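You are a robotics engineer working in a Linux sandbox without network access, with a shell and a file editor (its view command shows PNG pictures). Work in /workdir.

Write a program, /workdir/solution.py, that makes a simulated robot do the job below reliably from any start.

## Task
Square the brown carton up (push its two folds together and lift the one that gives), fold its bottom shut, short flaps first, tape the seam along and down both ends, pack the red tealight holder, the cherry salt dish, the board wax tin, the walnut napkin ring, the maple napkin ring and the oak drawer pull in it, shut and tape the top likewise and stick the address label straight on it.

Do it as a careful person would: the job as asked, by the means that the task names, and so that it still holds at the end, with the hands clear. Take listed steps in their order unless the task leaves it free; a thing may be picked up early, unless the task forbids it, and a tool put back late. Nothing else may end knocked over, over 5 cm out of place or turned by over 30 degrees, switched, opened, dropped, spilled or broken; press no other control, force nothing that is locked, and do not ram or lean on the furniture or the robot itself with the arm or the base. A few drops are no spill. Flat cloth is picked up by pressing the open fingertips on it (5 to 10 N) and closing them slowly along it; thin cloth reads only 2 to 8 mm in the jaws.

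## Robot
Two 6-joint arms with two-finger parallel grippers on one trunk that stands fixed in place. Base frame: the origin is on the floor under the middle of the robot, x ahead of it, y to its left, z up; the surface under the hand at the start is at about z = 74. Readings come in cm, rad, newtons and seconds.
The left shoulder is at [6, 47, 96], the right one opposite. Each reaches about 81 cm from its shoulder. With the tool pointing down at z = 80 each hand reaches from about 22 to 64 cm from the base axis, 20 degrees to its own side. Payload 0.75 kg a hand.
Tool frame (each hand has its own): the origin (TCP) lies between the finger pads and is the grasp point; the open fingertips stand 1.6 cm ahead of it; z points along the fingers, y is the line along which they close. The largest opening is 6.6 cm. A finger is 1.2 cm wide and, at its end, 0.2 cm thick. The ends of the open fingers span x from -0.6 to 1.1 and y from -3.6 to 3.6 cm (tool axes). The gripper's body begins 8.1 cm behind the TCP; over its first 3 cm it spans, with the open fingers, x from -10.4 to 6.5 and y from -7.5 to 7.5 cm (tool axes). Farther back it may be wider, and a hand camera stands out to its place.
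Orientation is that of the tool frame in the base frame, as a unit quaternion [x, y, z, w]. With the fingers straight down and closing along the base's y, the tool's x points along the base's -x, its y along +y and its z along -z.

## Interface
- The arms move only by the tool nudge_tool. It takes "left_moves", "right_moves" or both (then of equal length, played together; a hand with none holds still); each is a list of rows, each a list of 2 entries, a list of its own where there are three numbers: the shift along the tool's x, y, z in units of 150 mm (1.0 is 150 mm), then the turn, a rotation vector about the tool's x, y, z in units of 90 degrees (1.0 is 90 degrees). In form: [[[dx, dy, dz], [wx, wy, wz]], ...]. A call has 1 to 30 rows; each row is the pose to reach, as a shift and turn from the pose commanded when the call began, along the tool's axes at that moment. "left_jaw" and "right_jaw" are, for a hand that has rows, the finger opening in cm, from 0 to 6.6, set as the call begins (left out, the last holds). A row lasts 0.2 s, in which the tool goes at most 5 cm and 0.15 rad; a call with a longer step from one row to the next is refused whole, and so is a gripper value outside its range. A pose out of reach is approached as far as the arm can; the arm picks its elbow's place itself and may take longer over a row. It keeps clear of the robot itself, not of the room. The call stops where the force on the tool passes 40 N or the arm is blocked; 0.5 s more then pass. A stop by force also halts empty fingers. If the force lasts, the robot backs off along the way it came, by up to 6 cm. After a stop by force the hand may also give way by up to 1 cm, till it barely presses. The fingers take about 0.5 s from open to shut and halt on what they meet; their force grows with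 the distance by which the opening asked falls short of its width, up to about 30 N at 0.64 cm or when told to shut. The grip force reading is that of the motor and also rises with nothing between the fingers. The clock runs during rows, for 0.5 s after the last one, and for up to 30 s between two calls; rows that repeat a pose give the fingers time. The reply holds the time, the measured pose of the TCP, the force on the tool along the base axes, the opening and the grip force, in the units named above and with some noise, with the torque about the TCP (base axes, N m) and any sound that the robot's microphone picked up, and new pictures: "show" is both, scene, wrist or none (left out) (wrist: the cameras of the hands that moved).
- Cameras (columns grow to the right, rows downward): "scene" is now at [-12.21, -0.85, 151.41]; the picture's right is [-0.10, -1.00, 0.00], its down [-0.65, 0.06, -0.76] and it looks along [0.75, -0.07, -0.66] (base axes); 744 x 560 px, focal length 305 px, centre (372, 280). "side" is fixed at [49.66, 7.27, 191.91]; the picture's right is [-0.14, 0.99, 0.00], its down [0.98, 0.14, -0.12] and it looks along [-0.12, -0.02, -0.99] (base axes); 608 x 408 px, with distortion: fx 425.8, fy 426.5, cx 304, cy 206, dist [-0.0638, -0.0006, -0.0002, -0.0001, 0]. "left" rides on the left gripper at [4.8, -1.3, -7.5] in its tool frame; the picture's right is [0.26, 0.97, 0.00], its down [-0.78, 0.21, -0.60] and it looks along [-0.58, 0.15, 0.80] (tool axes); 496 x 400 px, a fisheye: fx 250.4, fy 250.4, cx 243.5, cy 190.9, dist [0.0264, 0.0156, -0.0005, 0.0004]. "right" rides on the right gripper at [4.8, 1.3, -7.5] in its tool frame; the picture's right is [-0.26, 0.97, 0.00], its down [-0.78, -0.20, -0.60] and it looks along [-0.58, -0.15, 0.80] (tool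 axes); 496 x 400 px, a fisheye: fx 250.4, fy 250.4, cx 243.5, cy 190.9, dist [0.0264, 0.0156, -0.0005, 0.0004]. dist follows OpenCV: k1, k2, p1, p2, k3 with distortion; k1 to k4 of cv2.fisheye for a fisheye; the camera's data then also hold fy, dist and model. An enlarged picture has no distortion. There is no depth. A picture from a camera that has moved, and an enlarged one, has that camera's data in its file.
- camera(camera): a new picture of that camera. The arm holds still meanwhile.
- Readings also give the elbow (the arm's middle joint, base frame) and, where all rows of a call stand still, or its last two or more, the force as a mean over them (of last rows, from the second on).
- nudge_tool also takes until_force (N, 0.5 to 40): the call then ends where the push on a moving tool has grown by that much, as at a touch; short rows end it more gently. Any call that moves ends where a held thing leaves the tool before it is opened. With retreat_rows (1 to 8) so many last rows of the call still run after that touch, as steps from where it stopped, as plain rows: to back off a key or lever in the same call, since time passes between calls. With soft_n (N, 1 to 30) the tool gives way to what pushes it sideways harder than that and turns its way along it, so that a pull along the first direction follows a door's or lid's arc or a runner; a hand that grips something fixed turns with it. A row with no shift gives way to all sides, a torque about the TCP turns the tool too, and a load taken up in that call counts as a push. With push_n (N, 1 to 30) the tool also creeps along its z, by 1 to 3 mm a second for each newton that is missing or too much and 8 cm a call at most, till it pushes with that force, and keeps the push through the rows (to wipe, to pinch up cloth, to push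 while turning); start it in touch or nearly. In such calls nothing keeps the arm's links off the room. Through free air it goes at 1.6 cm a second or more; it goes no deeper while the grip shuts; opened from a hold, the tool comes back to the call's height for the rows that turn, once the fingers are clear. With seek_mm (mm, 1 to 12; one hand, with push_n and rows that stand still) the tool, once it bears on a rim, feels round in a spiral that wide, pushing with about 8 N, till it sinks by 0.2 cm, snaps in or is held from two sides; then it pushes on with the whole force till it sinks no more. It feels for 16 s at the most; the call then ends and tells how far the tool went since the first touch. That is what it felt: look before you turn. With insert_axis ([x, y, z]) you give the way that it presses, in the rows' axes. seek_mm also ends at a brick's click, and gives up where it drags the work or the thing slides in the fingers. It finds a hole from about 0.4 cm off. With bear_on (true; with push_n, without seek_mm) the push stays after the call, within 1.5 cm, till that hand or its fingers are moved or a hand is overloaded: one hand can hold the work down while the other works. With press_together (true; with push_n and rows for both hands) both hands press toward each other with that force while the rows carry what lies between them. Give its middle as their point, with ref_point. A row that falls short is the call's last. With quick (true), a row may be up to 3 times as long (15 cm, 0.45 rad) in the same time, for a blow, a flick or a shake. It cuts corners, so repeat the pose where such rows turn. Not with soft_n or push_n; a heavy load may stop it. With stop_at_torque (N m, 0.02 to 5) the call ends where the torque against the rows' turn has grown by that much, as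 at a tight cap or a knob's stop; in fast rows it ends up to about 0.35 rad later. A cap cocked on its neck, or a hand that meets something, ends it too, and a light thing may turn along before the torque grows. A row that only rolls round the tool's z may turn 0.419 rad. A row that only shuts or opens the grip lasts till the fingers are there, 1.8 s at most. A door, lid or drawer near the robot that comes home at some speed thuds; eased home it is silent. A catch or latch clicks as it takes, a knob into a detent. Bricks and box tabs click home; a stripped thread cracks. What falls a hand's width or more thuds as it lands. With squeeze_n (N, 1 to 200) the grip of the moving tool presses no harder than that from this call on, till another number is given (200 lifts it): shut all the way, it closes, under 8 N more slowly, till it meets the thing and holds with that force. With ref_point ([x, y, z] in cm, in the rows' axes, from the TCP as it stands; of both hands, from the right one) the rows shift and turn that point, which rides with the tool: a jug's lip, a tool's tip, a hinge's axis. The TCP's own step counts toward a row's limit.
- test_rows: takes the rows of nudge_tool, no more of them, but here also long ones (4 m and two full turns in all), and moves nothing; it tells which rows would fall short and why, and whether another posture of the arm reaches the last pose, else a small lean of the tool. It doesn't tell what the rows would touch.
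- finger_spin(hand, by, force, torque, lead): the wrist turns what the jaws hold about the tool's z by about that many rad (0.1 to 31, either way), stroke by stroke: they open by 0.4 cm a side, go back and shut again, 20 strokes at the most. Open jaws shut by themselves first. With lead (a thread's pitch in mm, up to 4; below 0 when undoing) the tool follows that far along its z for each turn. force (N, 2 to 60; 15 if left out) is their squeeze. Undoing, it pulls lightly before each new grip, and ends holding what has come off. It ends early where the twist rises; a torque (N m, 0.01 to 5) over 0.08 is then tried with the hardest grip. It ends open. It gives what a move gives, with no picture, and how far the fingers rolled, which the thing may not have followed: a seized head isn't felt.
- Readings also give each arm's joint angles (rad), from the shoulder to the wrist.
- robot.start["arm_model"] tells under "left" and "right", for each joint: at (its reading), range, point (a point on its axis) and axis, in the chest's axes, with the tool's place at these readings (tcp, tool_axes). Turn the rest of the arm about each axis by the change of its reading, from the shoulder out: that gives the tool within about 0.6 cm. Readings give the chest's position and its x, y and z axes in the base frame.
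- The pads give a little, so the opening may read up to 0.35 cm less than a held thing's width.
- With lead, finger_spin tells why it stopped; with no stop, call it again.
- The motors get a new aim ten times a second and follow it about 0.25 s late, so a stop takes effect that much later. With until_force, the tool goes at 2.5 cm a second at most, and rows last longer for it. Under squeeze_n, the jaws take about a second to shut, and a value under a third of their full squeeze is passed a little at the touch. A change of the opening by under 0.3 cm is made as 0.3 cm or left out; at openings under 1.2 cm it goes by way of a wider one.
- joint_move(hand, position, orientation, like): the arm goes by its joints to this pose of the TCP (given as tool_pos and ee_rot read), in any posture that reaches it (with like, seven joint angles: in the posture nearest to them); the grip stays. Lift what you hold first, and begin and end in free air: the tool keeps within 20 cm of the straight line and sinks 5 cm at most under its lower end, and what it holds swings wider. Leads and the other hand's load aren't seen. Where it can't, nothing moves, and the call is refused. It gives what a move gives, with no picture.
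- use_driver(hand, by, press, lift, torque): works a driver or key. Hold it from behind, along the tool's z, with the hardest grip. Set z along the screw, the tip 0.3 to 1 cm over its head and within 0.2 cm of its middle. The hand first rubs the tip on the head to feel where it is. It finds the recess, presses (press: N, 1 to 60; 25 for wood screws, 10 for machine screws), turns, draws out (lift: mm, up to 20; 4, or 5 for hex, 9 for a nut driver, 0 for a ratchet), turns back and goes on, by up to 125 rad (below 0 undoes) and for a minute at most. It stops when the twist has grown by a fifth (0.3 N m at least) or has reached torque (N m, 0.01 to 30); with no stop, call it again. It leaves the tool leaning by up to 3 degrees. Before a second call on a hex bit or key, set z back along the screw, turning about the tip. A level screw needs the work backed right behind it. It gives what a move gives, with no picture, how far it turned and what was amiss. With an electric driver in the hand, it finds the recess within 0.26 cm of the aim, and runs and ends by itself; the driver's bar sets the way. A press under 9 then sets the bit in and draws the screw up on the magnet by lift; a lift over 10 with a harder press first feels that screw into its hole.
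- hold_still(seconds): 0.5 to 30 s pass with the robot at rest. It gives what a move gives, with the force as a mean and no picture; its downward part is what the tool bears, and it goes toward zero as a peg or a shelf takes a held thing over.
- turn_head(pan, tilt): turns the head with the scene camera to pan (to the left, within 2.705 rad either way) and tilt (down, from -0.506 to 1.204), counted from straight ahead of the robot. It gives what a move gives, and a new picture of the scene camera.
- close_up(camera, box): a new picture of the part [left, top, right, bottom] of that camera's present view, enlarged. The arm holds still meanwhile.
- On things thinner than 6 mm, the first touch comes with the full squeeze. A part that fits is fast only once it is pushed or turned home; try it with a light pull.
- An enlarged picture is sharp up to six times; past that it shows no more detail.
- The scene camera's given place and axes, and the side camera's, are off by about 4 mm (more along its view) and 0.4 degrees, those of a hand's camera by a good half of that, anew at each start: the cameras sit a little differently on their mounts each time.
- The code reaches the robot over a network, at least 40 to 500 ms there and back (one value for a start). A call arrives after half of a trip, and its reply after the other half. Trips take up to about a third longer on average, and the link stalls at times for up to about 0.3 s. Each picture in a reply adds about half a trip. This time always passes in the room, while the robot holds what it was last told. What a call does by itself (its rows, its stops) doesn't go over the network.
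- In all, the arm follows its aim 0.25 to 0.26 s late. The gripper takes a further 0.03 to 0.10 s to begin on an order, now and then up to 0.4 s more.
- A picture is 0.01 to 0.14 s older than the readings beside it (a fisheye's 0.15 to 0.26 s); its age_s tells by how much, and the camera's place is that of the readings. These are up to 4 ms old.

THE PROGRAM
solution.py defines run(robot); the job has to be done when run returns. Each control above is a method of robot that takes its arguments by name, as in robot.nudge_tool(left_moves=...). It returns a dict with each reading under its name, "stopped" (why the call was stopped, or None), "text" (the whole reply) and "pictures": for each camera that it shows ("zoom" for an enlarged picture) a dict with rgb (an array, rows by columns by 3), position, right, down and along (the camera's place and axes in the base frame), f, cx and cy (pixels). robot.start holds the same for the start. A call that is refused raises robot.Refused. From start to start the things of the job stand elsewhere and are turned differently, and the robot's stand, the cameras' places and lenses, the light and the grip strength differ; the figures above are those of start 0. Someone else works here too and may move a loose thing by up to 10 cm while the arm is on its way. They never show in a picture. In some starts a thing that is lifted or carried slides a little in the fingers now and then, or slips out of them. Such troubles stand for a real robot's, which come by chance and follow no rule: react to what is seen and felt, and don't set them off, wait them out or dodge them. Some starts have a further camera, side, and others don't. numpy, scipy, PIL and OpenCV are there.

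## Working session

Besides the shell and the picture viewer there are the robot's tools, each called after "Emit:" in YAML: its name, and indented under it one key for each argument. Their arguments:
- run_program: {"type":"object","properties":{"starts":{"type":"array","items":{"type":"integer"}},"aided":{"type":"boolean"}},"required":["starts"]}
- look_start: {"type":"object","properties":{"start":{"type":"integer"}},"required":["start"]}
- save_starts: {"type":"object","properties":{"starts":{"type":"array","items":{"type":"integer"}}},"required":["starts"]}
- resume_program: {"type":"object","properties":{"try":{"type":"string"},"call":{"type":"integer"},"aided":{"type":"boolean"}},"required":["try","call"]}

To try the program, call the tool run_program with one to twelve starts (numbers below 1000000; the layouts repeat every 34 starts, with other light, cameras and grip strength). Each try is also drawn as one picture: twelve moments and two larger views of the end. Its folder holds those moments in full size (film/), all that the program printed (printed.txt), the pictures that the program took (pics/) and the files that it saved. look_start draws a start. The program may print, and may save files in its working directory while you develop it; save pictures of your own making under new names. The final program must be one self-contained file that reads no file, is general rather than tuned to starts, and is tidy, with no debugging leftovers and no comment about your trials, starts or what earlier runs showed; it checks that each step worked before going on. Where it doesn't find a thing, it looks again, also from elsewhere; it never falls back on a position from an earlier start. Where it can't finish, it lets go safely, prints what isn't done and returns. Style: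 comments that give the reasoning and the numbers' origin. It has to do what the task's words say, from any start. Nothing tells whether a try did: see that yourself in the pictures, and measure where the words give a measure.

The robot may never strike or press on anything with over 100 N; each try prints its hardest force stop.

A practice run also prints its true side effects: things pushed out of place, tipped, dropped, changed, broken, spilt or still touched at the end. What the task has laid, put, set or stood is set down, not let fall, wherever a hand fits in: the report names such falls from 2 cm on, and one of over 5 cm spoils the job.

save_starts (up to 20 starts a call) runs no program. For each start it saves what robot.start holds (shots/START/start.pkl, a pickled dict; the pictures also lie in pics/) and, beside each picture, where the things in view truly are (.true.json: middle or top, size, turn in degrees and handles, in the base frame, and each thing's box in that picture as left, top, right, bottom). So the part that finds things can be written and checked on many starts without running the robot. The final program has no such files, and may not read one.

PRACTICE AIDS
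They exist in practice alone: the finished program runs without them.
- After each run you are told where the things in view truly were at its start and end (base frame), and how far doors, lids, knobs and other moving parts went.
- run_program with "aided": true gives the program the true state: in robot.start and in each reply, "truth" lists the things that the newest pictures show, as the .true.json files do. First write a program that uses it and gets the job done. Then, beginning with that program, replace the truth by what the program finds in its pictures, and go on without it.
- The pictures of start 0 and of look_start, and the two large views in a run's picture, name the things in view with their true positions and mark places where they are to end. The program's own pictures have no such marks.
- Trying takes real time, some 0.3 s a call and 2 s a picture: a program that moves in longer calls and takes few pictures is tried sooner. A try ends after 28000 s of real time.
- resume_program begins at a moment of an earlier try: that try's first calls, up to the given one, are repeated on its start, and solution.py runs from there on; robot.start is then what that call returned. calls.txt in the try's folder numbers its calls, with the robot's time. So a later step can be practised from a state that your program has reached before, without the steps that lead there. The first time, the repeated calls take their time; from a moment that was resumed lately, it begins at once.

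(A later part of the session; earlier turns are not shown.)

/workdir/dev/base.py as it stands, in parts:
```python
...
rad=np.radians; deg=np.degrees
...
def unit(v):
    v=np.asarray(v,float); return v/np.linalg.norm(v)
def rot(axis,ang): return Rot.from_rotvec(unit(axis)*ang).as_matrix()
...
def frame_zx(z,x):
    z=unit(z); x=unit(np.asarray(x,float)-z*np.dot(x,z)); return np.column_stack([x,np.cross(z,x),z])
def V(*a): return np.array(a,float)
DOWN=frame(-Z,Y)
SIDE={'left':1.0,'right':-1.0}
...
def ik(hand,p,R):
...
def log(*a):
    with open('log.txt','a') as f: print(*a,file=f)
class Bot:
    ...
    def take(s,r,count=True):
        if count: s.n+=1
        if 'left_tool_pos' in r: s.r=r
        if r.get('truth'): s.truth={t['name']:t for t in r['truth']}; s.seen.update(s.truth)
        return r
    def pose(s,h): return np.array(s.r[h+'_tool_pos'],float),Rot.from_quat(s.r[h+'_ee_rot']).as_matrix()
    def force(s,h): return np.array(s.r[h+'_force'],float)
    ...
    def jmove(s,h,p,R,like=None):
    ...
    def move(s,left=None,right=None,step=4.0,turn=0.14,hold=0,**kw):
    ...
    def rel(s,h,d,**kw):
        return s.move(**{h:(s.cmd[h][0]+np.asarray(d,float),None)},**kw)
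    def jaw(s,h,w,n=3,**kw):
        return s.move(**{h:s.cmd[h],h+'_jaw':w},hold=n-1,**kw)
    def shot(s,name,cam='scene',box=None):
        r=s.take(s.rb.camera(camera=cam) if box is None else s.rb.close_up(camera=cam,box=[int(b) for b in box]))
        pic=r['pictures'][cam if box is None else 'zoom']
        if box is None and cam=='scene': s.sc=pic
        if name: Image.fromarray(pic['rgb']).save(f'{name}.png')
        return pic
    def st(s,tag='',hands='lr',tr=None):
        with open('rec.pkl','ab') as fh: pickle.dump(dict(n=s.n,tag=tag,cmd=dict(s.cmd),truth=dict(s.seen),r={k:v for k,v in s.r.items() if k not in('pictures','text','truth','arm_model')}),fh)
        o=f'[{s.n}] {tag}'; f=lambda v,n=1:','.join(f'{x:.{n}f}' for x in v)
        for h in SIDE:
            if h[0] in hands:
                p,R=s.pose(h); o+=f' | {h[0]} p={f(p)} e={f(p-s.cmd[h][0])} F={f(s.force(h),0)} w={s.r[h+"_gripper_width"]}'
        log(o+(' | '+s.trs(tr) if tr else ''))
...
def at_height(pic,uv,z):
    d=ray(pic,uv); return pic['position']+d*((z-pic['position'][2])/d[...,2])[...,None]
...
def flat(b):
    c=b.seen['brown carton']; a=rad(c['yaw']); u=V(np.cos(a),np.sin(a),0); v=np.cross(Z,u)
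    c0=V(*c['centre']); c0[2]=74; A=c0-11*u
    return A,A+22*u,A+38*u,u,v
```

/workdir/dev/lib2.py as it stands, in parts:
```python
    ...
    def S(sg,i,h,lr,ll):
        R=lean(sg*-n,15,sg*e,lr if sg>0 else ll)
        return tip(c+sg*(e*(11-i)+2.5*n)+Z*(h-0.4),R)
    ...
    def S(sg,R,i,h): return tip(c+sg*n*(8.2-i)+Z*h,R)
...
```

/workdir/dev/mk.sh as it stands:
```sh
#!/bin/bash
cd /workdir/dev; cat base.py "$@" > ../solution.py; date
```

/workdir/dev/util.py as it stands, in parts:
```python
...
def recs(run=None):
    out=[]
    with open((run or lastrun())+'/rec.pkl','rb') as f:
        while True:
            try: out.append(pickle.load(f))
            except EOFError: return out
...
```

View /tmp/m.png

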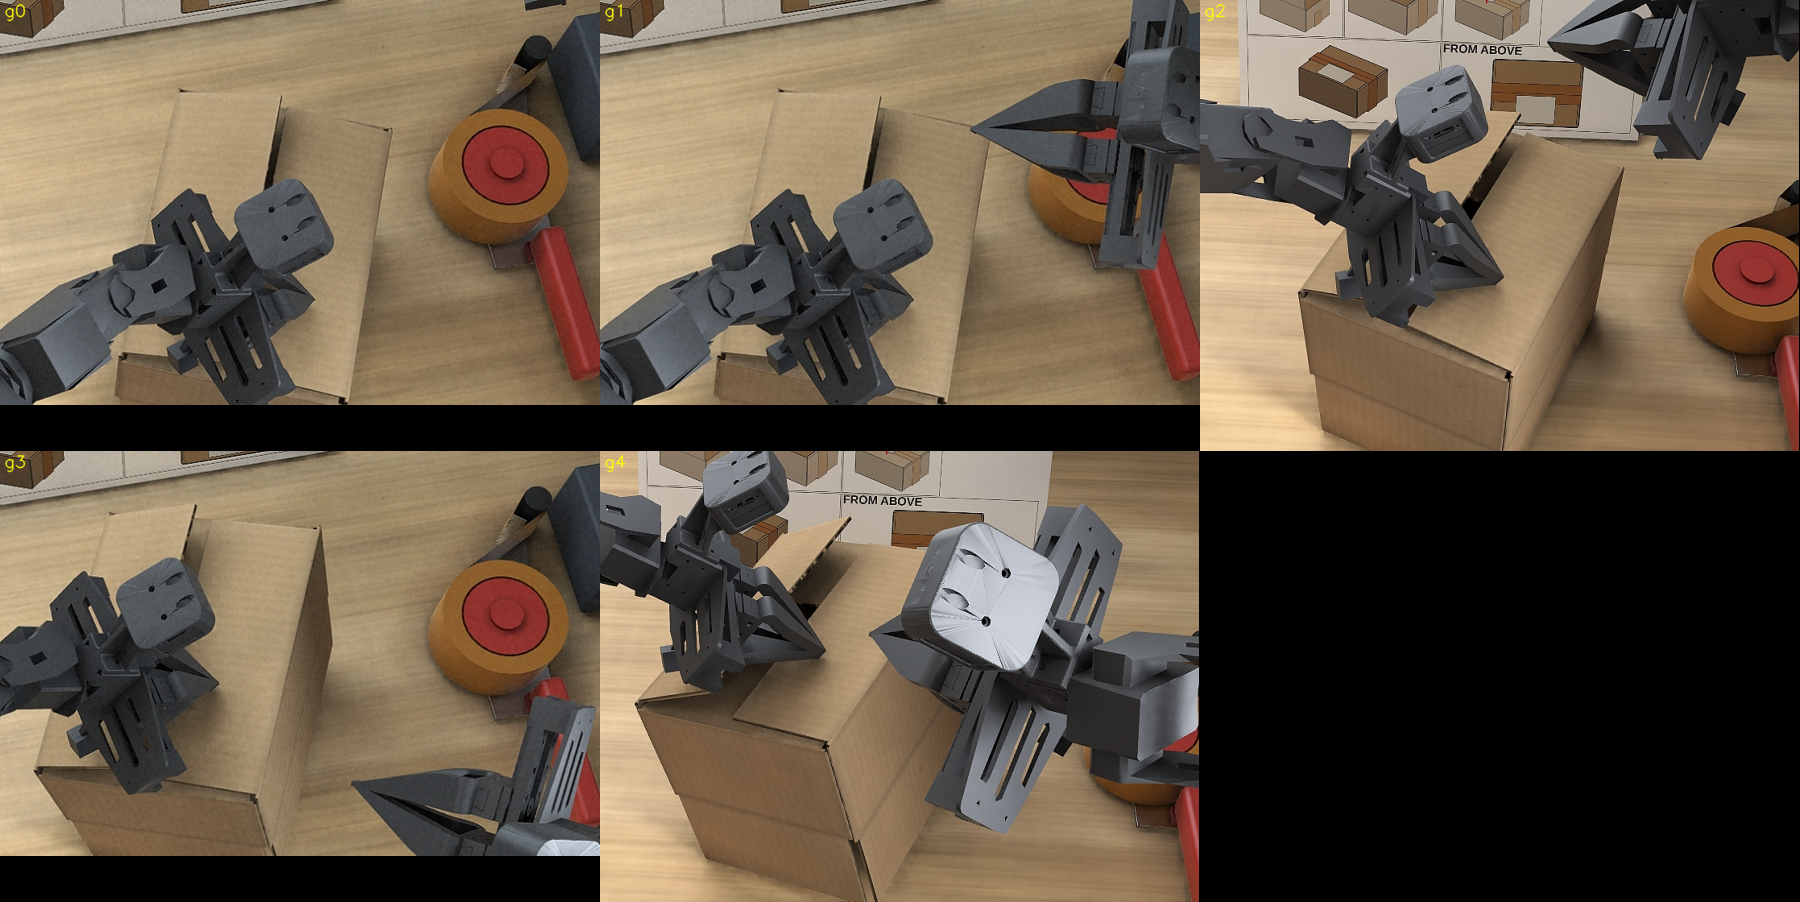

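```bash
cd /workdir; ls runs/042_start27/film; python3 - <<'E'
import sys; sys.path.insert(0,'dev')
import util
for r in util.recs('runs/041_start27')[:4]: print(r['n'],r['truth']['red tape gun'])
E
python3 dev/util.py 2 800 'film/1[01]*'
```

```text
00_176s.png
01_176s.png
02_178s.png
03_178s.png
04_178s.png
05_178s.png
06_188s.png
07_188s.png
08_188s.png
09_188s.png
10_190s.png
11_190s.png
7 {'name': 'red tape gun', 'centre': [43.2, -26.8, 76.9], 'size': [30.7, 12.5, 5.8], 'yaw': 0.0, 'tilt': 0, 'foot_top_z': [74.0, 79.8], 'handles': [[33.9, -28.5, 76.9]]}
12 {'name': 'red tape gun', 'centre': [43.2, -26.8, 76.9], 'size': [30.7, 12.5, 5.8], 'yaw': 0.0, 'tilt': 0, 'foot_top_z': [74.0, 79.8], 'handles': [[33.9, -28.5, 76.9]]}
13 {'name': 'red tape gun', 'centre': [43.2, -26.8, 76.9], 'size': [30.7, 12.5, 5.8], 'yaw': 0.0, 'tilt': 0, 'foot_top_z': [74.0, 79.8], 'handles': [[33.9, -28.5, 76.9]]}
15 {'name': 'red tape gun', 'centre': [43.2, -26.8, 76.9], 'size': [30.7, 12.5, 5.8], 'yaw': 0.0, 'tilt': 0, 'foot_top_z': [74.0, 79.8], 'handles': [[33.9, -28.5, 76.9]]}
2
```

View /workdir/runs/042_start27/film.png

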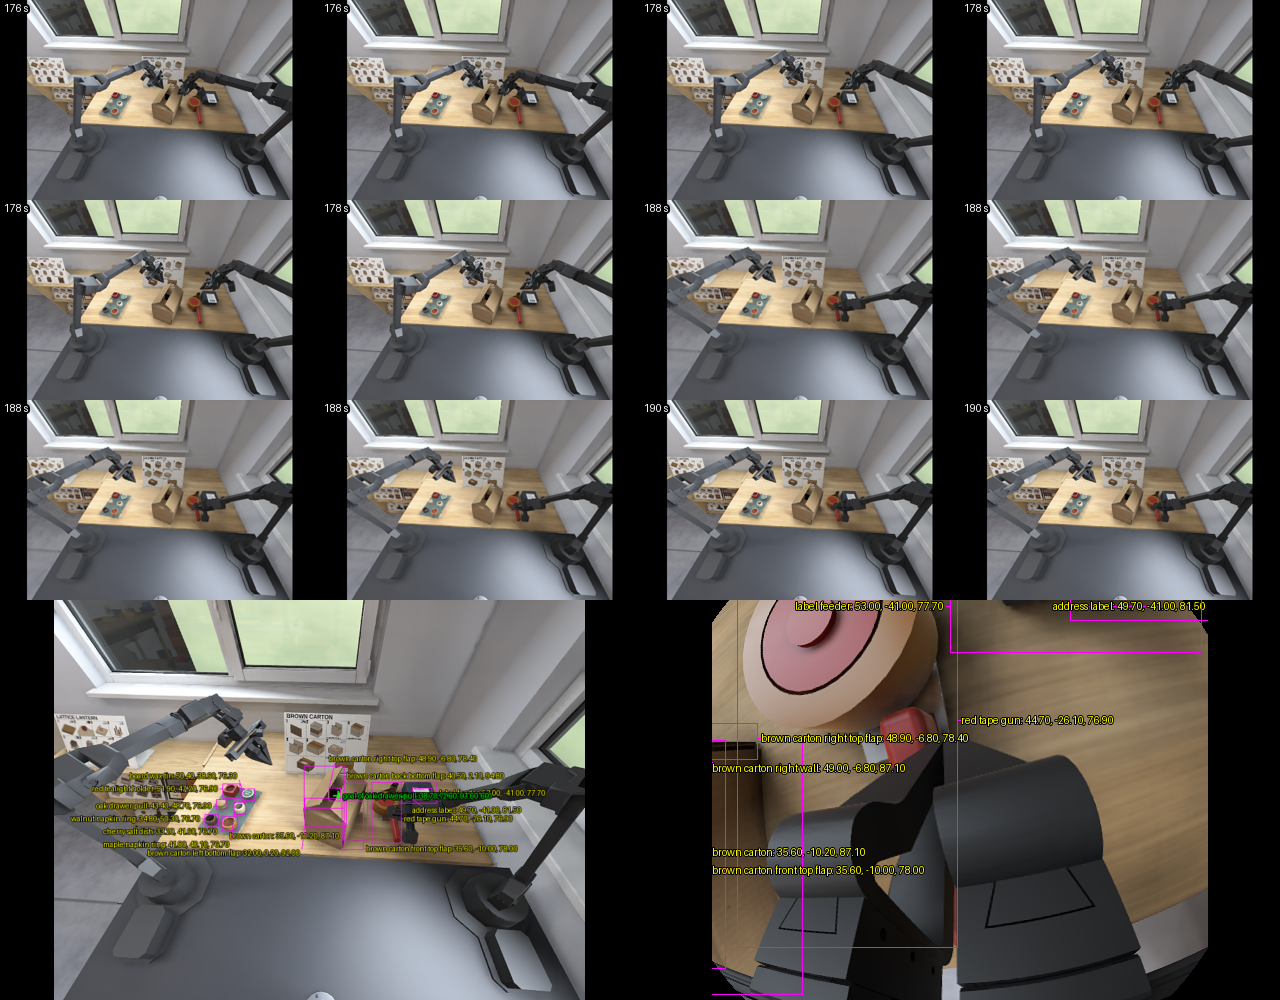

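```bash
cd /workdir/dev
cat > e15.py <<'E'
def servo(b,h,name,P,R,hs=(12,5)):
    P=np.array(P,float)
    for dz in hs:
        b.move(**{h:(P+dz*Z,R),h+'_jaw':6.6},hold=1); pic=b.shot(None,h)
        t=b.truth.get(name)
        if t and 'box' in t:
            l,tp,r,bt=t['box']; Q=at_height(pic,V((l+r)/2,(tp+bt)/2),P[2]); log('  servo',h,dz,Q-V(*t['centre'])); P=Q
    return P
def pick(b,h,name,R):
    P=V(*b.seen[name]['centre']); b.jmove(h,P+22*Z,R)
    P=servo(b,h,name,P,R)
    b.move(**{h:(P+0.3*Z,R)},step=2); b.jaw(h,0,n=6,squeeze_n=20); b.st('grip '+name,h[0]); b.rel(h,20*Z)
def run(robot):
    b=Bot(robot); rng=np.random.default_rng(1); out=[]
    b.move(right=(V(34,-26,106),None),left=(V(26,22,108),None)); b.shot(None)
    N={'left':'board wax tin','right':'oak drawer pull'}
    RL=rot(Z,rad(-10))@DOWN
    pick(b,'left',N['right'],RL)
    A,B,C,u,v=flat(b); S=B.copy(); S[2]=75.1+1.75+0.3
    b.move(left=[(S+18*Z,rot(Z,rad(-40))@DOWN),(S+3*Z,None)]); b.move(left=(S,None),step=1); b.jaw('left',6.6); b.rel('left',20*Z); b.move(left=(V(26,22,108),RL)); b.shot(None)
    pick(b,'left',N['left'],RL)
    pick(b,'right',N['right'],rot(Z,rad(40))@DOWN)
    for h in SIDE:
        s=SIDE[h]; o='right' if h=='left' else 'left'
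        b.jmove(o,V(30,-s*35,105),DOWN)
        k=0
        while k<36:
            p=V(rng.uniform(25,52),s*rng.uniform(-8,42),rng.uniform(94,112))
            R=rot(V(*rng.normal(size=2),0),rng.uniform(0,1.2))@rot(Z,rng.uniform(-2.2,2.2))@DOWN
            qs=ik(h,p,R)
            if not qs: continue
            if min((p+R@V(*c))[2] for c in [(-11.5,0,-8.3),(0,7.6,-8),(0,-7.6,-8)])<92 or (p+R@V(-11.5,0,-10))[0]>57: continue
            q=min(qs,key=lambda a:np.abs(a-b.q(h)).sum())
            try: b.jmove(h,p,R,q)
            except robot.Refused: continue
            b.take(b.rb.hold_still(seconds=0.5))
            if N[h] not in b.truth: b.shot(None,h)
            if N[h] not in b.truth: continue
            k+=1; out.append(dict(h=h,q=b.q(h),pose=b.pose(h),cmd=(p,R),qc=q,t=b.truth[N[h]],w=b.r[h+'_gripper_width'],F=b.force(h)))
            pickle.dump(out,open('cal.pkl','wb'))
    log(len(out))
E
./mk.sh e15.py
```

```text
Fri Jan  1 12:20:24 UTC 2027
```

Emit:
run_program:
  starts: [27,3,8]
  aided: true

```text
start 27: the program ran to its end; ended at 35 s after 24 calls; force stops 0; side effects: order wax is still touched; picture: runs/043_start27/film.png
truly, at the start (base frame, cm): brown carton middle [37.0, 18.4, 74.2], turned -89.0 degrees; red tealight holder middle [51.9, 47.2, 76.9], turned -100.0 degrees; brown carton inside top [32.6, 18.3, 82.3], turned -89.0 degrees; cherry salt dish middle [33.2, 41.6, 76.7], turned -100.0 degrees; board wax tin middle [50.4, 38.6, 76.3], turned -100.0 degrees; walnut napkin ring middle [34.8, 50.3, 76.7], turned -100.0 degrees; maple napkin ring middle [41.8, 40.1, 76.7], turned -100.0 degrees; oak drawer pull middle [43.4, 48.7, 76.9], turned -100.0 degrees; address label middle [49.7, -41.0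, 81.5], turned -90.0 degrees; brown carton back bottom flap middle [28.3, 2.2, 75.1], turned to 0.0 degrees (shut 90.0, open 0.0); brown carton back wall middle [37.4, 2.4, 75.1], turned to 178.0 degrees (shut 90.0, open 0.0); brown carton back top flap middle [46.5, 2.6, 75.1], turned to 0.0 degrees (shut 90.0, open 0.0); brown carton front bottom flap middle [27.9, 18.2, 74.2], turned to 0.0 degrees (shut 90.0, open 0.0); brown carton left bottom flap middle [28.2, 21.2, 74.8], turned to 0.0 degrees (shut 90.0, open 0.0); brown carton left wall middle [37.0, 21.4, 74.8], turned to 2.0 degrees (shut 90.0, open 0.0); brown carton front top flap middle [46.2, 18.6, 74.2], turned to 0.0 degrees (shut 90.0, open 0.0)
truly, at the end (base frame, cm): brown carton middle [37.1, 18.6, 74.2], turned -89.0 degrees; red tealight holder middle [52.0, 47.1, 76.9], turned -100.0 degrees; brown carton inside top [32.6, 18.5, 82.3], turned -89.0 degrees; cherry salt dish middle [33.3, 41.6, 76.7], turned -100.0 degrees; board wax tin middle [50.0, 38.7, 94.0], turned -105.0 degrees; walnut napkin ring middle [34.9, 50.2, 76.7], turned -100.0 degrees; maple napkin ring middle [41.9, 40.0, 76.7], turned -100.0 degrees; oak drawer pull middle [37.2, 7.8, 77.0], turned -131.0 degrees; address label middle [49.7, -41.0, 81.5], turned -90.0 degrees; order board middle [42.6, 44.3, 74.6], turned -100.0 degrees; brown carton left top flap middle [45.8, 21.9, 74.8], turned to 0.0 degrees (shut 90.0, open 0.0); brown carton front top flap middle [46.2, 18.9, 74.2], turned to 0.0 degrees (shut 90.0, open 0.0); brown carton left wall middle [37.0, 21.7, 74.8], turned to 2.0 degrees (shut 90.0, open 0.0); red tape gun middle [43.0, -27.0, 76.9], turned 0.0 degrees; brown carton left bottom flap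 middle [28.3, 21.4, 74.8], turned to 0.0 degrees (shut 90.0, open 0.0); brown carton front bottom flap middle [28.0, 18.4, 74.2], turned to 0.0 degrees (shut 90.0, open 0.0)
truly, parts that move: brown carton back bottom flap turns from 90 (shut) to 0 (open) degrees: 0 at the start, 0 to 0 on the way, 0 at the end; brown carton back wall turns from 90 (shut) to 0 (open) degrees: 178 at the start, 178 to 178 on the way, 178 at the end; brown carton back top flap turns from 90 (shut) to 0 (open) degrees: 0 at the start, 0 to 0 on the way, 0 at the end; brown carton front bottom flap turns from 90 (shut) to 0 (open) degrees: 0 at the start, 0 to 0 on the way, 0 at the end; brown carton left bottom flap turns from 90 (shut) to 0 (open) degrees: 0 at the start, 0 to 0 on the way, 0 at the end; brown carton left wall turns from 90 (shut) to 0 (open) degrees: 2 at the start, 2 to 2 on the way, 2 at the end; brown carton front top flap turns from 90 (shut) to 0 (open) degrees: 0 at the start, 0 to 0 on the way, 0 at the end; brown carton left top flap turns from 90 (shut) to 0 (open) degrees: 0 at the start, 0 to 0 on the way, 0 at the end

start 3: the program ran to its end; ended at 13 s after 10 calls; force stops 0; side effects: order knob is still touched; picture: runs/043_start3/film.png
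truly, at the start (base frame, cm): brown carton middle [33.4, 4.9, 74.2], turned -77.0 degrees; red tealight holder middle [37.6, 45.4, 76.9], turned -5.0 degrees; brown carton inside top [29.0, 3.9, 82.3], turned -77.0 degrees; cherry salt dish middle [44.7, 27.3, 76.7], turned -5.0 degrees; board wax tin middle [46.4, 44.6, 76.3], turned -5.0 degrees; walnut napkin ring middle [36.0, 28.1, 76.7], turned -5.0 degrees; maple napkin ring middle [45.5, 36.0, 76.7], turned -5.0 degrees; oak drawer pull middle [36.8, 36.8, 76.9], turned -5.0 degrees; address label middle [45.7, -47.4, 81.5], turned -115.0 degrees; order board middle [41.2, 36.4, 74.6], turned -5.0 degrees; brown carton front bottom flap middle [24.5, 2.8, 74.2], turned to 0.0 degrees (shut 90.0, open 0.0); brown carton left bottom flap middle [24.2, 5.8, 74.8], turned to 0.0 degrees (shut 90.0, open 0.0); brown carton left wall middle [32.7, 7.8, 74.8], turned to 2.0 degrees (shut 90.0, open 0.0); brown carton back bottom flap middle [28.1, -12.8, 75.1], turned to 0.0 degrees (shut 90.0, open 0.0); brown carton back wall middle [37.0, -10.7, 75.1], turned to 178.0 degrees (shut 90.0, open 0.0); brown carton left top flap middle [41.2, 9.8, 74.8], turned to 0.0 degrees (shut 90.0, open 0.0)
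truly, at the end (base frame, cm): brown carton middle [33.4, 4.9, 74.2], turned -77.0 degrees; red tealight holder middle [37.6, 45.4, 76.9], turned -5.0 degrees; brown carton inside top [29.0, 3.9, 82.3], turned -77.0 degrees; cherry salt dish middle [44.7, 27.3, 76.7], turned -5.0 degrees; board wax tin middle [46.4, 44.6, 76.3], turned -5.0 degrees; walnut napkin ring middle [36.0, 28.1, 76.7], turned -5.0 degrees; maple napkin ring middle [45.5, 36.0, 76.7], turned -5.0 degrees; oak drawer pull middle [36.7, 36.5, 96.1], turned -8.0 degrees; address label middle [45.7, -47.4, 81.5], turned -115.0 degrees; order board middle [41.2, 36.4, 74.6], turned -5.0 degrees; red tape gun middle [35.7, -29.9, 76.9], turned 5.0 degrees; brown carton back bottom flap middle [28.1, -12.8, 75.1], turned to 0.0 degrees (shut 90.0, open 0.0); brown carton left top flap middle [41.2, 9.8, 74.8], turned to 0.0 degrees (shut 90.0, open 0.0); brown carton back wall middle [37.0, -10.7, 75.1], turned to 178.0 degrees (shut 90.0, open 0.0); brown carton left wall middle [32.7, 7.8, 74.8], turned to 2.0 degrees (shut 90.0, open 0.0); brown carton front top flap middle [42.3, 6.9, 74.2], turned to 0.0 degrees (shut 90.0, open 0.0)
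truly, parts that move: brown carton front bottom flap turns from 90 (shut) to 0 (open) degrees: 0 at the start, 0 to 0 on the way, 0 at the end; brown carton left bottom flap turns from 90 (shut) to 0 (open) degrees: 0 at the start, 0 to 0 on the way, 0 at the end; brown carton left wall turns from 90 (shut) to 0 (open) degrees: 2 at the start, 2 to 2 on the way, 2 at the end; brown carton back bottom flap turns from 90 (shut) to 0 (open) degrees: 0 at the start, 0 to 0 on the way, 0 at the end; brown carton back wall turns from 90 (shut) to 0 (open) degrees: 178 at the start, 178 to 178 on the way, 178 at the end; brown carton left top flap turns from 90 (shut) to 0 (open) degrees: 0 at the start, 0 to 0 on the way, 0 at the end; brown carton back top flap turns from 90 (shut) to 0 (open) degrees: 0 at the start, 0 to 0 on the way, 0 at the end; brown carton front top flap turns from 90 (shut) to 0 (open) degrees: 0 at the start, 0 to 0 on the way, 0 at the end

start 8: the program ran to its end; ended at 12 s after 10 calls; force stops 0; side effects: order knob is still touched; picture: runs/043_start8/film.png
truly, at the start (base frame, cm): brown carton middle [49.3, 10.0, 74.2], turned -88.0 degrees; red tealight holder middle [44.8, 30.5, 76.9], turned 137.0 degrees; brown carton inside top [44.9, 9.8, 82.3], turned -88.0 degrees; cherry salt dish middle [50.1, 49.3, 76.7], turned 137.0 degrees; board wax tin middle [38.3, 36.5, 76.3], turned 137.0 degrees; walnut napkin ring middle [56.6, 43.3, 76.7], turned 137.0 degrees; maple napkin ring middle [44.2, 42.9, 76.7], turned 137.0 degrees; oak drawer pull middle [50.7, 36.9, 76.9], turned 137.0 degrees; address label middle [60.2, -42.4, 81.5], turned -100.0 degrees; brown carton back bottom flap middle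 [40.8, -6.3, 75.1], turned to 0.0 degrees (shut 90.0, open 0.0); brown carton back wall middle [49.9, -6.0, 75.1], turned to 178.0 degrees (shut 90.0, open 0.0); brown carton front bottom flap middle [40.2, 9.6, 74.2], turned to 0.0 degrees (shut 90.0, open 0.0); brown carton left bottom flap middle [40.5, 12.7, 74.8], turned to 0.0 degrees (shut 90.0, open 0.0); brown carton left wall middle [49.2, 13.0, 74.8], turned to 2.0 degrees (shut 90.0, open 0.0); red tape gun middle [48.1, -23.5, 76.9], turned 2.0 degrees; brown carton back top flap middle [59.0, -5.7, 75.1], turned to 0.0 degrees (shut 90.0, open 0.0)
truly, at the end (base frame, cm): brown carton middle [49.3, 10.0, 74.2], turned -88.0 degrees; red tealight holder middle [44.8, 30.5, 76.9], turned 137.0 degrees; brown carton inside top [44.9, 9.8, 82.3], turned -88.0 degrees; cherry salt dish middle [50.1, 49.3, 76.7], turned 137.0 degrees; board wax tin middle [38.3, 36.5, 76.3], turned 137.0 degrees; walnut napkin ring middle [56.6, 43.3, 76.7], turned 137.0 degrees; maple napkin ring middle [44.2, 42.9, 76.7], turned 137.0 degrees; oak drawer pull middle [50.5, 37.0, 95.4], turned 137.0 degrees; address label middle [60.2, -42.4, 81.5], turned -100.0 degrees; order board middle [47.5, 39.9, 74.6], turned 137.0 degrees; brown carton left wall middle [49.2, 13.0, 74.8], turned to 2.0 degrees (shut 90.0, open 0.0); brown carton left top flap middle [58.0, 13.3, 74.8], turned to 0.0 degrees (shut 90.0, open 0.0); brown carton left bottom flap middle [40.5, 12.7, 74.8], turned to 0.0 degrees (shut 90.0, open 0.0); red tape gun middle [48.1, -23.5, 76.9], turned 2.0 degrees; brown carton front top flap middle [58.5, 10.3, 74.2], turned to 0.0 degrees (shut 90.0, open 0.0); brown carton front bottom flap middle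 [40.2, 9.6, 74.2], turned to 0.0 degrees (shut 90.0, open 0.0)
truly, parts that move: brown carton back bottom flap turns from 90 (shut) to 0 (open) degrees: 0 at the start, 0 to 0 on the way, 0 at the end; brown carton back wall turns from 90 (shut) to 0 (open) degrees: 178 at the start, 178 to 178 on the way, 178 at the end; brown carton front bottom flap turns from 90 (shut) to 0 (open) degrees: 0 at the start, 0 to 0 on the way, 0 at the end; brown carton left bottom flap turns from 90 (shut) to 0 (open) degrees: 0 at the start, 0 to 0 on the way, 0 at the end; brown carton left wall turns from 90 (shut) to 0 (open) degrees: 2 at the start, 2 to 2 on the way, 2 at the end; brown carton back top flap turns from 90 (shut) to 0 (open) degrees: 0 at the start, 0 to 0 on the way, 0 at the end; brown carton left top flap turns from 90 (shut) to 0 (open) degrees: 0 at the start, 0 to 0 on the way, 0 at the end; brown carton front top flap turns from 90 (shut) to 0 (open) degrees: 0 at the start, 0 to 0 on the way, 0 at the end
```

```bash
cd /workdir; for r in runs/04[345]_*; do echo $r; cat $r/log.txt | cut -c1-200; tail -3 $r/printed.txt; done
```

```text
runs/043_start27
[9] grip oak drawer pull | l p=43.3,48.7,77.0 e=-0.1,0.0,-0.2 F=2,-0,6 w=3.63
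[23] grip board wax tin | l p=50.5,39.2,76.9 e=0.1,0.6,0.3 F=-4,2,16 w=5.26
  UNREACHABLE jmove right [37.2  7.8 99. ]
runs/043_start3
[9] grip oak drawer pull | l p=36.4,36.9,77.0 e=-0.4,0.1,-0.2 F=0,0,2 w=3.61
  UNREACHABLE left row 10 of 15 [35.87 -5.82 95.15]
runs/043_start8
[9] grip oak drawer pull | l p=50.5,37.0,76.9 e=-0.2,0.1,-0.3 F=2,-0,4 w=3.62
  UNREACHABLE left row 7 of 14 [49.89  6.59 95.56]
```

```bash
cd /workdir; ls runs | tail -4; cat dev/e15.py | head -12; ls runs/043_start27/pics | head -20; python3 - <<'E'
import sys; sys.path.insert(0,'dev')
import util
r=util.recs('runs/043_start27')
print(r[0]['truth']['oak drawer pull'])
E
```

```text
042_start27
043_start27
043_start3
043_start8
def servo(b,h,name,P,R,hs=(12,5)):
    P=np.array(P,float)
    for dz in hs:
        b.move(**{h:(P+dz*Z,R),h+'_jaw':6.6},hold=1); pic=b.shot(None,h)
        t=b.truth.get(name)
        if t and 'box' in t:
            l,tp,r,bt=t['box']; Q=at_height(pic,V((l+r)/2,(tp+bt)/2),P[2]); log('  servo',h,dz,Q-V(*t['centre'])); P=Q
    return P
def pick(b,h,name,R):
    P=V(*b.seen[name]['centre']); b.jmove(h,P+22*Z,R)
    P=servo(b,h,name,P,R)
    b.move(**{h:(P+0.3*Z,R)},step=2); b.jaw(h,0,n=6,squeeze_n=20); b.st('grip '+name,h[0]); b.rel(h,20*Z)
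000_left.json
000_left.png
000_right.json
000_right.png
000_scene.json
000_scene.png
000_side.json
000_side.png
002_scene.json
002_scene.png
005_left.json
005_left.png
008_left.json
008_left.png
020_scene.json
020_scene.png
023_left.json
023_left.png
025_left.json
025_left.png
{'name': 'oak drawer pull', 'centre': [43.4, 48.9, 76.9], 'size': [4.2, 4.2, 3.5], 'yaw': -100.0, 'tilt': 0, 'foot_top_z': [75.2, 78.7]}
```

```bash
cd /workdir/dev; cat > e15.py <<'E'
def toward(h,P,t):
    d=V(P[0]-6,P[1]-47*SIDE[h],0); d=unit(d); return frame_zx(-Z*np.cos(rad(t))+d*np.sin(rad(t)),-d)
def pick(b,h,name,t):
    P=V(*b.seen[name]['centre']); R=toward(h,P,t); b.jmove(h,P+18*Z,R)
    b.move(**{h:(P+6*Z,R),h+'_jaw':6.6})
    b.move(**{h:(P+0.3*Z,R)},step=2); b.jaw(h,0,n=6,squeeze_n=20); b.st('grip '+name+str(b.seen[name]['centre'])+str(P),h[0]); b.rel(h,18*Z)
def run(robot):
    b=Bot(robot); rng=np.random.default_rng(1); out=[]
    b.move(right=(V(34,-26,106),None),left=(V(26,22,108),None)); b.shot(None)
    N={'left':'maple napkin ring','right':'oak drawer pull'}
    pick(b,'left',N['right'],15)
    A,B,C,u,v=flat(b); S=B+3*u; S[2]=75.1+1.75+0.3
    R=toward('left',S,15)
    b.move(left=[(S+10*Z,toward('left',S,25)),(S+3*Z,R)]); b.move(left=(S,None),step=1); b.jaw('left',6.6); b.rel('left',8*Z); b.move(left=(V(26,22,108),DOWN)); b.shot(None)
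    pick(b,'left',N['left'],15)
    pick(b,'right',N['right'],25)
    for h in SIDE:
        s=SIDE[h]; o='right' if h=='left' else 'left'
        b.jmove(o,V(30,-s*35,105),DOWN)
        k=0
        for _ in range(3000):
            if k>=40: break
            p=V(rng.uniform(25,52),s*rng.uniform(-8,42),rng.uniform(92,112))
            R=rot(V(*rng.normal(size=2),0),rng.uniform(0,1.3))@rot(Z,rng.uniform(-2.6,2.6))@DOWN
            qs=ik(h,p,R)
            if not qs: continue
            if min((p+R@V(*c))[2] for c in [(-11.5,0,-8.3),(0,7.6,-8),(0,-7.6,-8)])<92 or (p+R@V(-11.5,0,-10))[0]>57: continue
            q=min(qs,key=lambda a:np.abs(a-b.q(h)).sum())
            try: b.jmove(h,p,R,q)
            except robot.Refused: continue
            b.take(b.rb.hold_still(seconds=0.5))
            if N[h] not in b.truth: b.shot(None,h)
            if N[h] not in b.truth: continue
            k+=1; out.append(dict(h=h,q=b.q(h),pose=b.pose(h),cmd=(p,R),qc=q,t=b.truth[N[h]],w=b.r[h+'_gripper_width'],F=b.force(h)))
            pickle.dump(out,open('cal.pkl','wb'))
    log(len(out))
E
./mk.sh e15.py; python3 mock.py 43 0 2>&1 | tail -3
```

```text
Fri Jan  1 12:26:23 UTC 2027
[17] grip maple napkin ring[41.8, 40.1, 76.7][41.8 40.1 76.7] | l p=41.8,40.1,77.0 e=0.0,0.0,0.0 F=2,-0,6 w=2.2
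  UNREACHABLE jmove right [43.4 48.9 94.9]
```

Emit:
run_program:
  starts: [27,3]
  aided: true

```text
start 27: the program ran to its end; ended at 357 s after 208 calls; force stops 0; side effects: order knob is still touched; order ring maple is still touched; picture: runs/044_start27/film.png
truly, at the start (base frame, cm): brown carton middle [37.0, 18.4, 74.2], turned -89.0 degrees; red tealight holder middle [51.9, 47.2, 76.9], turned -100.0 degrees; brown carton inside top [32.6, 18.3, 82.3], turned -89.0 degrees; cherry salt dish middle [33.2, 41.6, 76.7], turned -100.0 degrees; board wax tin middle [50.4, 38.6, 76.3], turned -100.0 degrees; walnut napkin ring middle [34.8, 50.3, 76.7], turned -100.0 degrees; maple napkin ring middle [41.8, 40.1, 76.7], turned -100.0 degrees; oak drawer pull middle [43.4, 48.7, 76.9], turned -100.0 degrees; address label middle [49.7, -41.0, 81.5], turned -90.0 degrees; brown carton back bottom flap middle [28.3, 2.2, 75.1], turned to 0.0 degrees (shut 90.0, open 0.0); brown carton back wall middle [37.4, 2.4, 75.1], turned to 178.0 degrees (shut 90.0, open 0.0); brown carton back top flap middle [46.5, 2.6, 75.1], turned to 0.0 degrees (shut 90.0, open 0.0); brown carton front bottom flap middle [27.9, 18.2, 74.2], turned to 0.0 degrees (shut 90.0, open 0.0); brown carton left bottom flap middle [28.2, 21.2, 74.8], turned to 0.0 degrees (shut 90.0, open 0.0); brown carton left wall middle [37.0, 21.4, 74.8], turned to 2.0 degrees (shut 90.0, open 0.0); brown carton front top flap middle [46.2, 18.6, 74.2], turned to 0.0 degrees (shut 90.0, open 0.0)
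truly, at the end (base frame, cm): brown carton middle [37.5, 18.9, 74.2], turned -88.0 degrees; red tealight holder middle [51.9, 47.2, 76.9], turned -100.0 degrees; brown carton inside top [33.1, 18.7, 82.4], turned -88.0 degrees; cherry salt dish middle [33.3, 41.6, 76.7], turned -100.0 degrees; board wax tin middle [50.4, 38.5, 76.3], turned -100.0 degrees; walnut napkin ring middle [34.8, 50.3, 76.7], turned -100.0 degrees; maple napkin ring middle [29.5, 34.6, 104.4], turned -98.0 degrees; oak drawer pull middle [45.4, -39.5, 94.5], turned -163.0 degrees; address label middle [49.7, -41.0, 81.5], turned -90.0 degrees; label feeder middle [53.0, -41.0, 77.7], turned -90.0 degrees; red tape gun middle [43.0, -27.0, 76.9], turned 0.0 degrees; brown carton left bottom flap middle [28.7, 21.5, 74.8], turned to 0.0 degrees (shut 90.0, open 0.0); brown carton left wall middle [37.4, 21.9, 74.8], turned to 2.0 degrees (shut 90.0, open 0.0); order board middle [42.6, 44.4, 74.6], turned -100.0 degrees; brown carton front bottom flap middle [28.4, 18.5, 74.2], turned to -0.0 degrees (shut 90.0, open 0.0); brown carton left top flap middle [46.2, 22.2, 74.8], turned to 0.0 degrees (shut 90.0, open 0.0)
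truly, parts that move: brown carton back bottom flap turns from 90 (shut) to 0 (open) degrees: 0 at the start, 0 to 0 on the way, 0 at the end; brown carton back wall turns from 90 (shut) to 0 (open) degrees: 178 at the start, 178 to 178 on the way, 178 at the end; brown carton back top flap turns from 90 (shut) to 0 (open) degrees: 0 at the start, 0 to 0 on the way, 0 at the end; brown carton front bottom flap turns from 90 (shut) to 0 (open) degrees: 0 at the start, 0 to 0 on the way, -0 at the end; brown carton left bottom flap turns from 90 (shut) to 0 (open) degrees: 0 at the start, 0 to 0 on the way, 0 at the end; brown carton left wall turns from 90 (shut) to 0 (open) degrees: 2 at the start, 2 to 2 on the way, 2 at the end; brown carton front top flap turns from 90 (shut) to 0 (open) degrees: 0 at the start, 0 to 0 on the way, -0 at the end; brown carton left top flap turns from 90 (shut) to 0 (open) degrees: 0 at the start, 0 to 0 on the way, 0 at the end

start 3: the program ran to its end; ended at 357 s after 208 calls; force stops 0; side effects: order knob is still touched; order ring maple is still touched; picture: runs/044_start3/film.png
truly, at the start (base frame, cm): brown carton middle [33.4, 4.9, 74.2], turned -77.0 degrees; red tealight holder middle [37.6, 45.4, 76.9], turned -5.0 degrees; brown carton inside top [29.0, 3.9, 82.3], turned -77.0 degrees; cherry salt dish middle [44.7, 27.3, 76.7], turned -5.0 degrees; board wax tin middle [46.4, 44.6, 76.3], turned -5.0 degrees; walnut napkin ring middle [36.0, 28.1, 76.7], turned -5.0 degrees; maple napkin ring middle [45.5, 36.0, 76.7], turned -5.0 degrees; oak drawer pull middle [36.8, 36.8, 76.9], turned -5.0 degrees; address label middle [45.7, -47.4, 81.5], turned -115.0 degrees; order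 board middle [41.2, 36.4, 74.6], turned -5.0 degrees; brown carton front bottom flap middle [24.5, 2.8, 74.2], turned to 0.0 degrees (shut 90.0, open 0.0); brown carton left bottom flap middle [24.2, 5.8, 74.8], turned to 0.0 degrees (shut 90.0, open 0.0); brown carton left wall middle [32.7, 7.8, 74.8], turned to 2.0 degrees (shut 90.0, open 0.0); brown carton back bottom flap middle [28.1, -12.8, 75.1], turned to 0.0 degrees (shut 90.0, open 0.0); brown carton back wall middle [37.0, -10.7, 75.1], turned to 178.0 degrees (shut 90.0, open 0.0); brown carton left top flap middle [41.2, 9.8, 74.8], turned to 0.0 degrees (shut 90.0, open 0.0)
truly, at the end (base frame, cm): brown carton middle [33.2, 5.3, 74.2], turned -76.0 degrees; red tealight holder middle [37.6, 45.4, 76.9], turned -5.0 degrees; brown carton inside top [28.8, 4.3, 82.4], turned -76.0 degrees; cherry salt dish middle [44.7, 27.3, 76.7], turned -5.0 degrees; board wax tin middle [46.4, 44.6, 76.3], turned -5.0 degrees; walnut napkin ring middle [36.0, 28.1, 76.7], turned -5.0 degrees; maple napkin ring middle [29.5, 34.4, 104.4], turned 13.0 degrees; oak drawer pull middle [44.7, -40.5, 95.0], turned -22.0 degrees; address label middle [45.7, -47.4, 81.5], turned -115.0 degrees; label feeder middle [48.7, -48.8, 77.7], turned -115.0 degrees; red tape gun middle [35.7, -29.9, 76.9], turned 5.0 degrees; order board middle [41.2, 36.4, 74.6], turned -5.0 degrees; brown carton back wall middle [37.0, -10.2, 75.1], turned to 178.0 degrees (shut 90.0, open 0.0); brown carton back top flap middle [45.9, -8.0, 75.1], turned to 0.0 degrees (shut 90.0, open 0.0); brown carton back bottom flap middle [28.1, -12.4, 75.1], turned to 0.0 degrees (shut 90.0, open 0.0); brown carton left wall middle [32.4, 8.3, 74.8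], turned to 2.0 degrees (shut 90.0, open 0.0)
truly, parts that move: brown carton front bottom flap turns from 90 (shut) to 0 (open) degrees: 0 at the start, 0 to 0 on the way, -0 at the end; brown carton left bottom flap turns from 90 (shut) to 0 (open) degrees: 0 at the start, 0 to 0 on the way, 0 at the end; brown carton left wall turns from 90 (shut) to 0 (open) degrees: 2 at the start, 2 to 2 on the way, 2 at the end; brown carton back bottom flap turns from 90 (shut) to 0 (open) degrees: 0 at the start, 0 to 0 on the way, 0 at the end; brown carton back wall turns from 90 (shut) to 0 (open) degrees: 178 at the start, 178 to 178 on the way, 178 at the end; brown carton left top flap turns from 90 (shut) to 0 (open) degrees: 0 at the start, 0 to 0 on the way, 0 at the end; brown carton back top flap turns from 90 (shut) to 0 (open) degrees: 0 at the start, 0 to 0 on the way, 0 at the end; brown carton front top flap turns from 90 (shut) to 0 (open) degrees: 0 at the start, 0 to 0 on the way, -0 at the end
```

```bash
cd /workdir; for r in runs/044_*; do echo $r; cat $r/log.txt | cut -c1-200; tail -3 $r/printed.txt; done
```

```text
runs/044_start27
[6] grip oak drawer pull[43.2, 49.5, 77.0][43.4 48.7 76.9] | l p=43.3,48.9,77.1 e=-0.1,0.1,-0.1 F=1,0,4 w=3.65
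[17] grip maple napkin ring[42.0, 41.0, 76.7][41.8 40.1 76.7] | l p=41.9,40.4,77.1 e=0.1,0.3,0.1 F=-1,2,12 w=4.61
[22] grip oak drawer pull[38.3, 5.1, 77.0][37.5  5.2 77. ] | r p=37.1,5.5,77.4 e=-0.4,0.3,0.1 F=-3,-3,9 w=3.61
80
runs/044_start3
[6] grip oak drawer pull[37.0, 37.5, 77.0][36.8 36.8 76.9] | l p=36.5,37.0,77.0 e=-0.3,0.2,-0.2 F=1,1,4 w=3.66
[17] grip maple napkin ring[45.9, 36.9, 76.7][45.5 36.  76.7] | l p=45.5,36.3,77.0 e=0.0,0.3,-0.0 F=1,2,6 w=4.46
[22] grip oak drawer pull[37.4, -9.5, 76.9][36.6 -8.6 77. ] | r p=36.7,-8.8,77.0 e=0.1,-0.2,-0.3 F=0,-0,5 w=3.68
80
```

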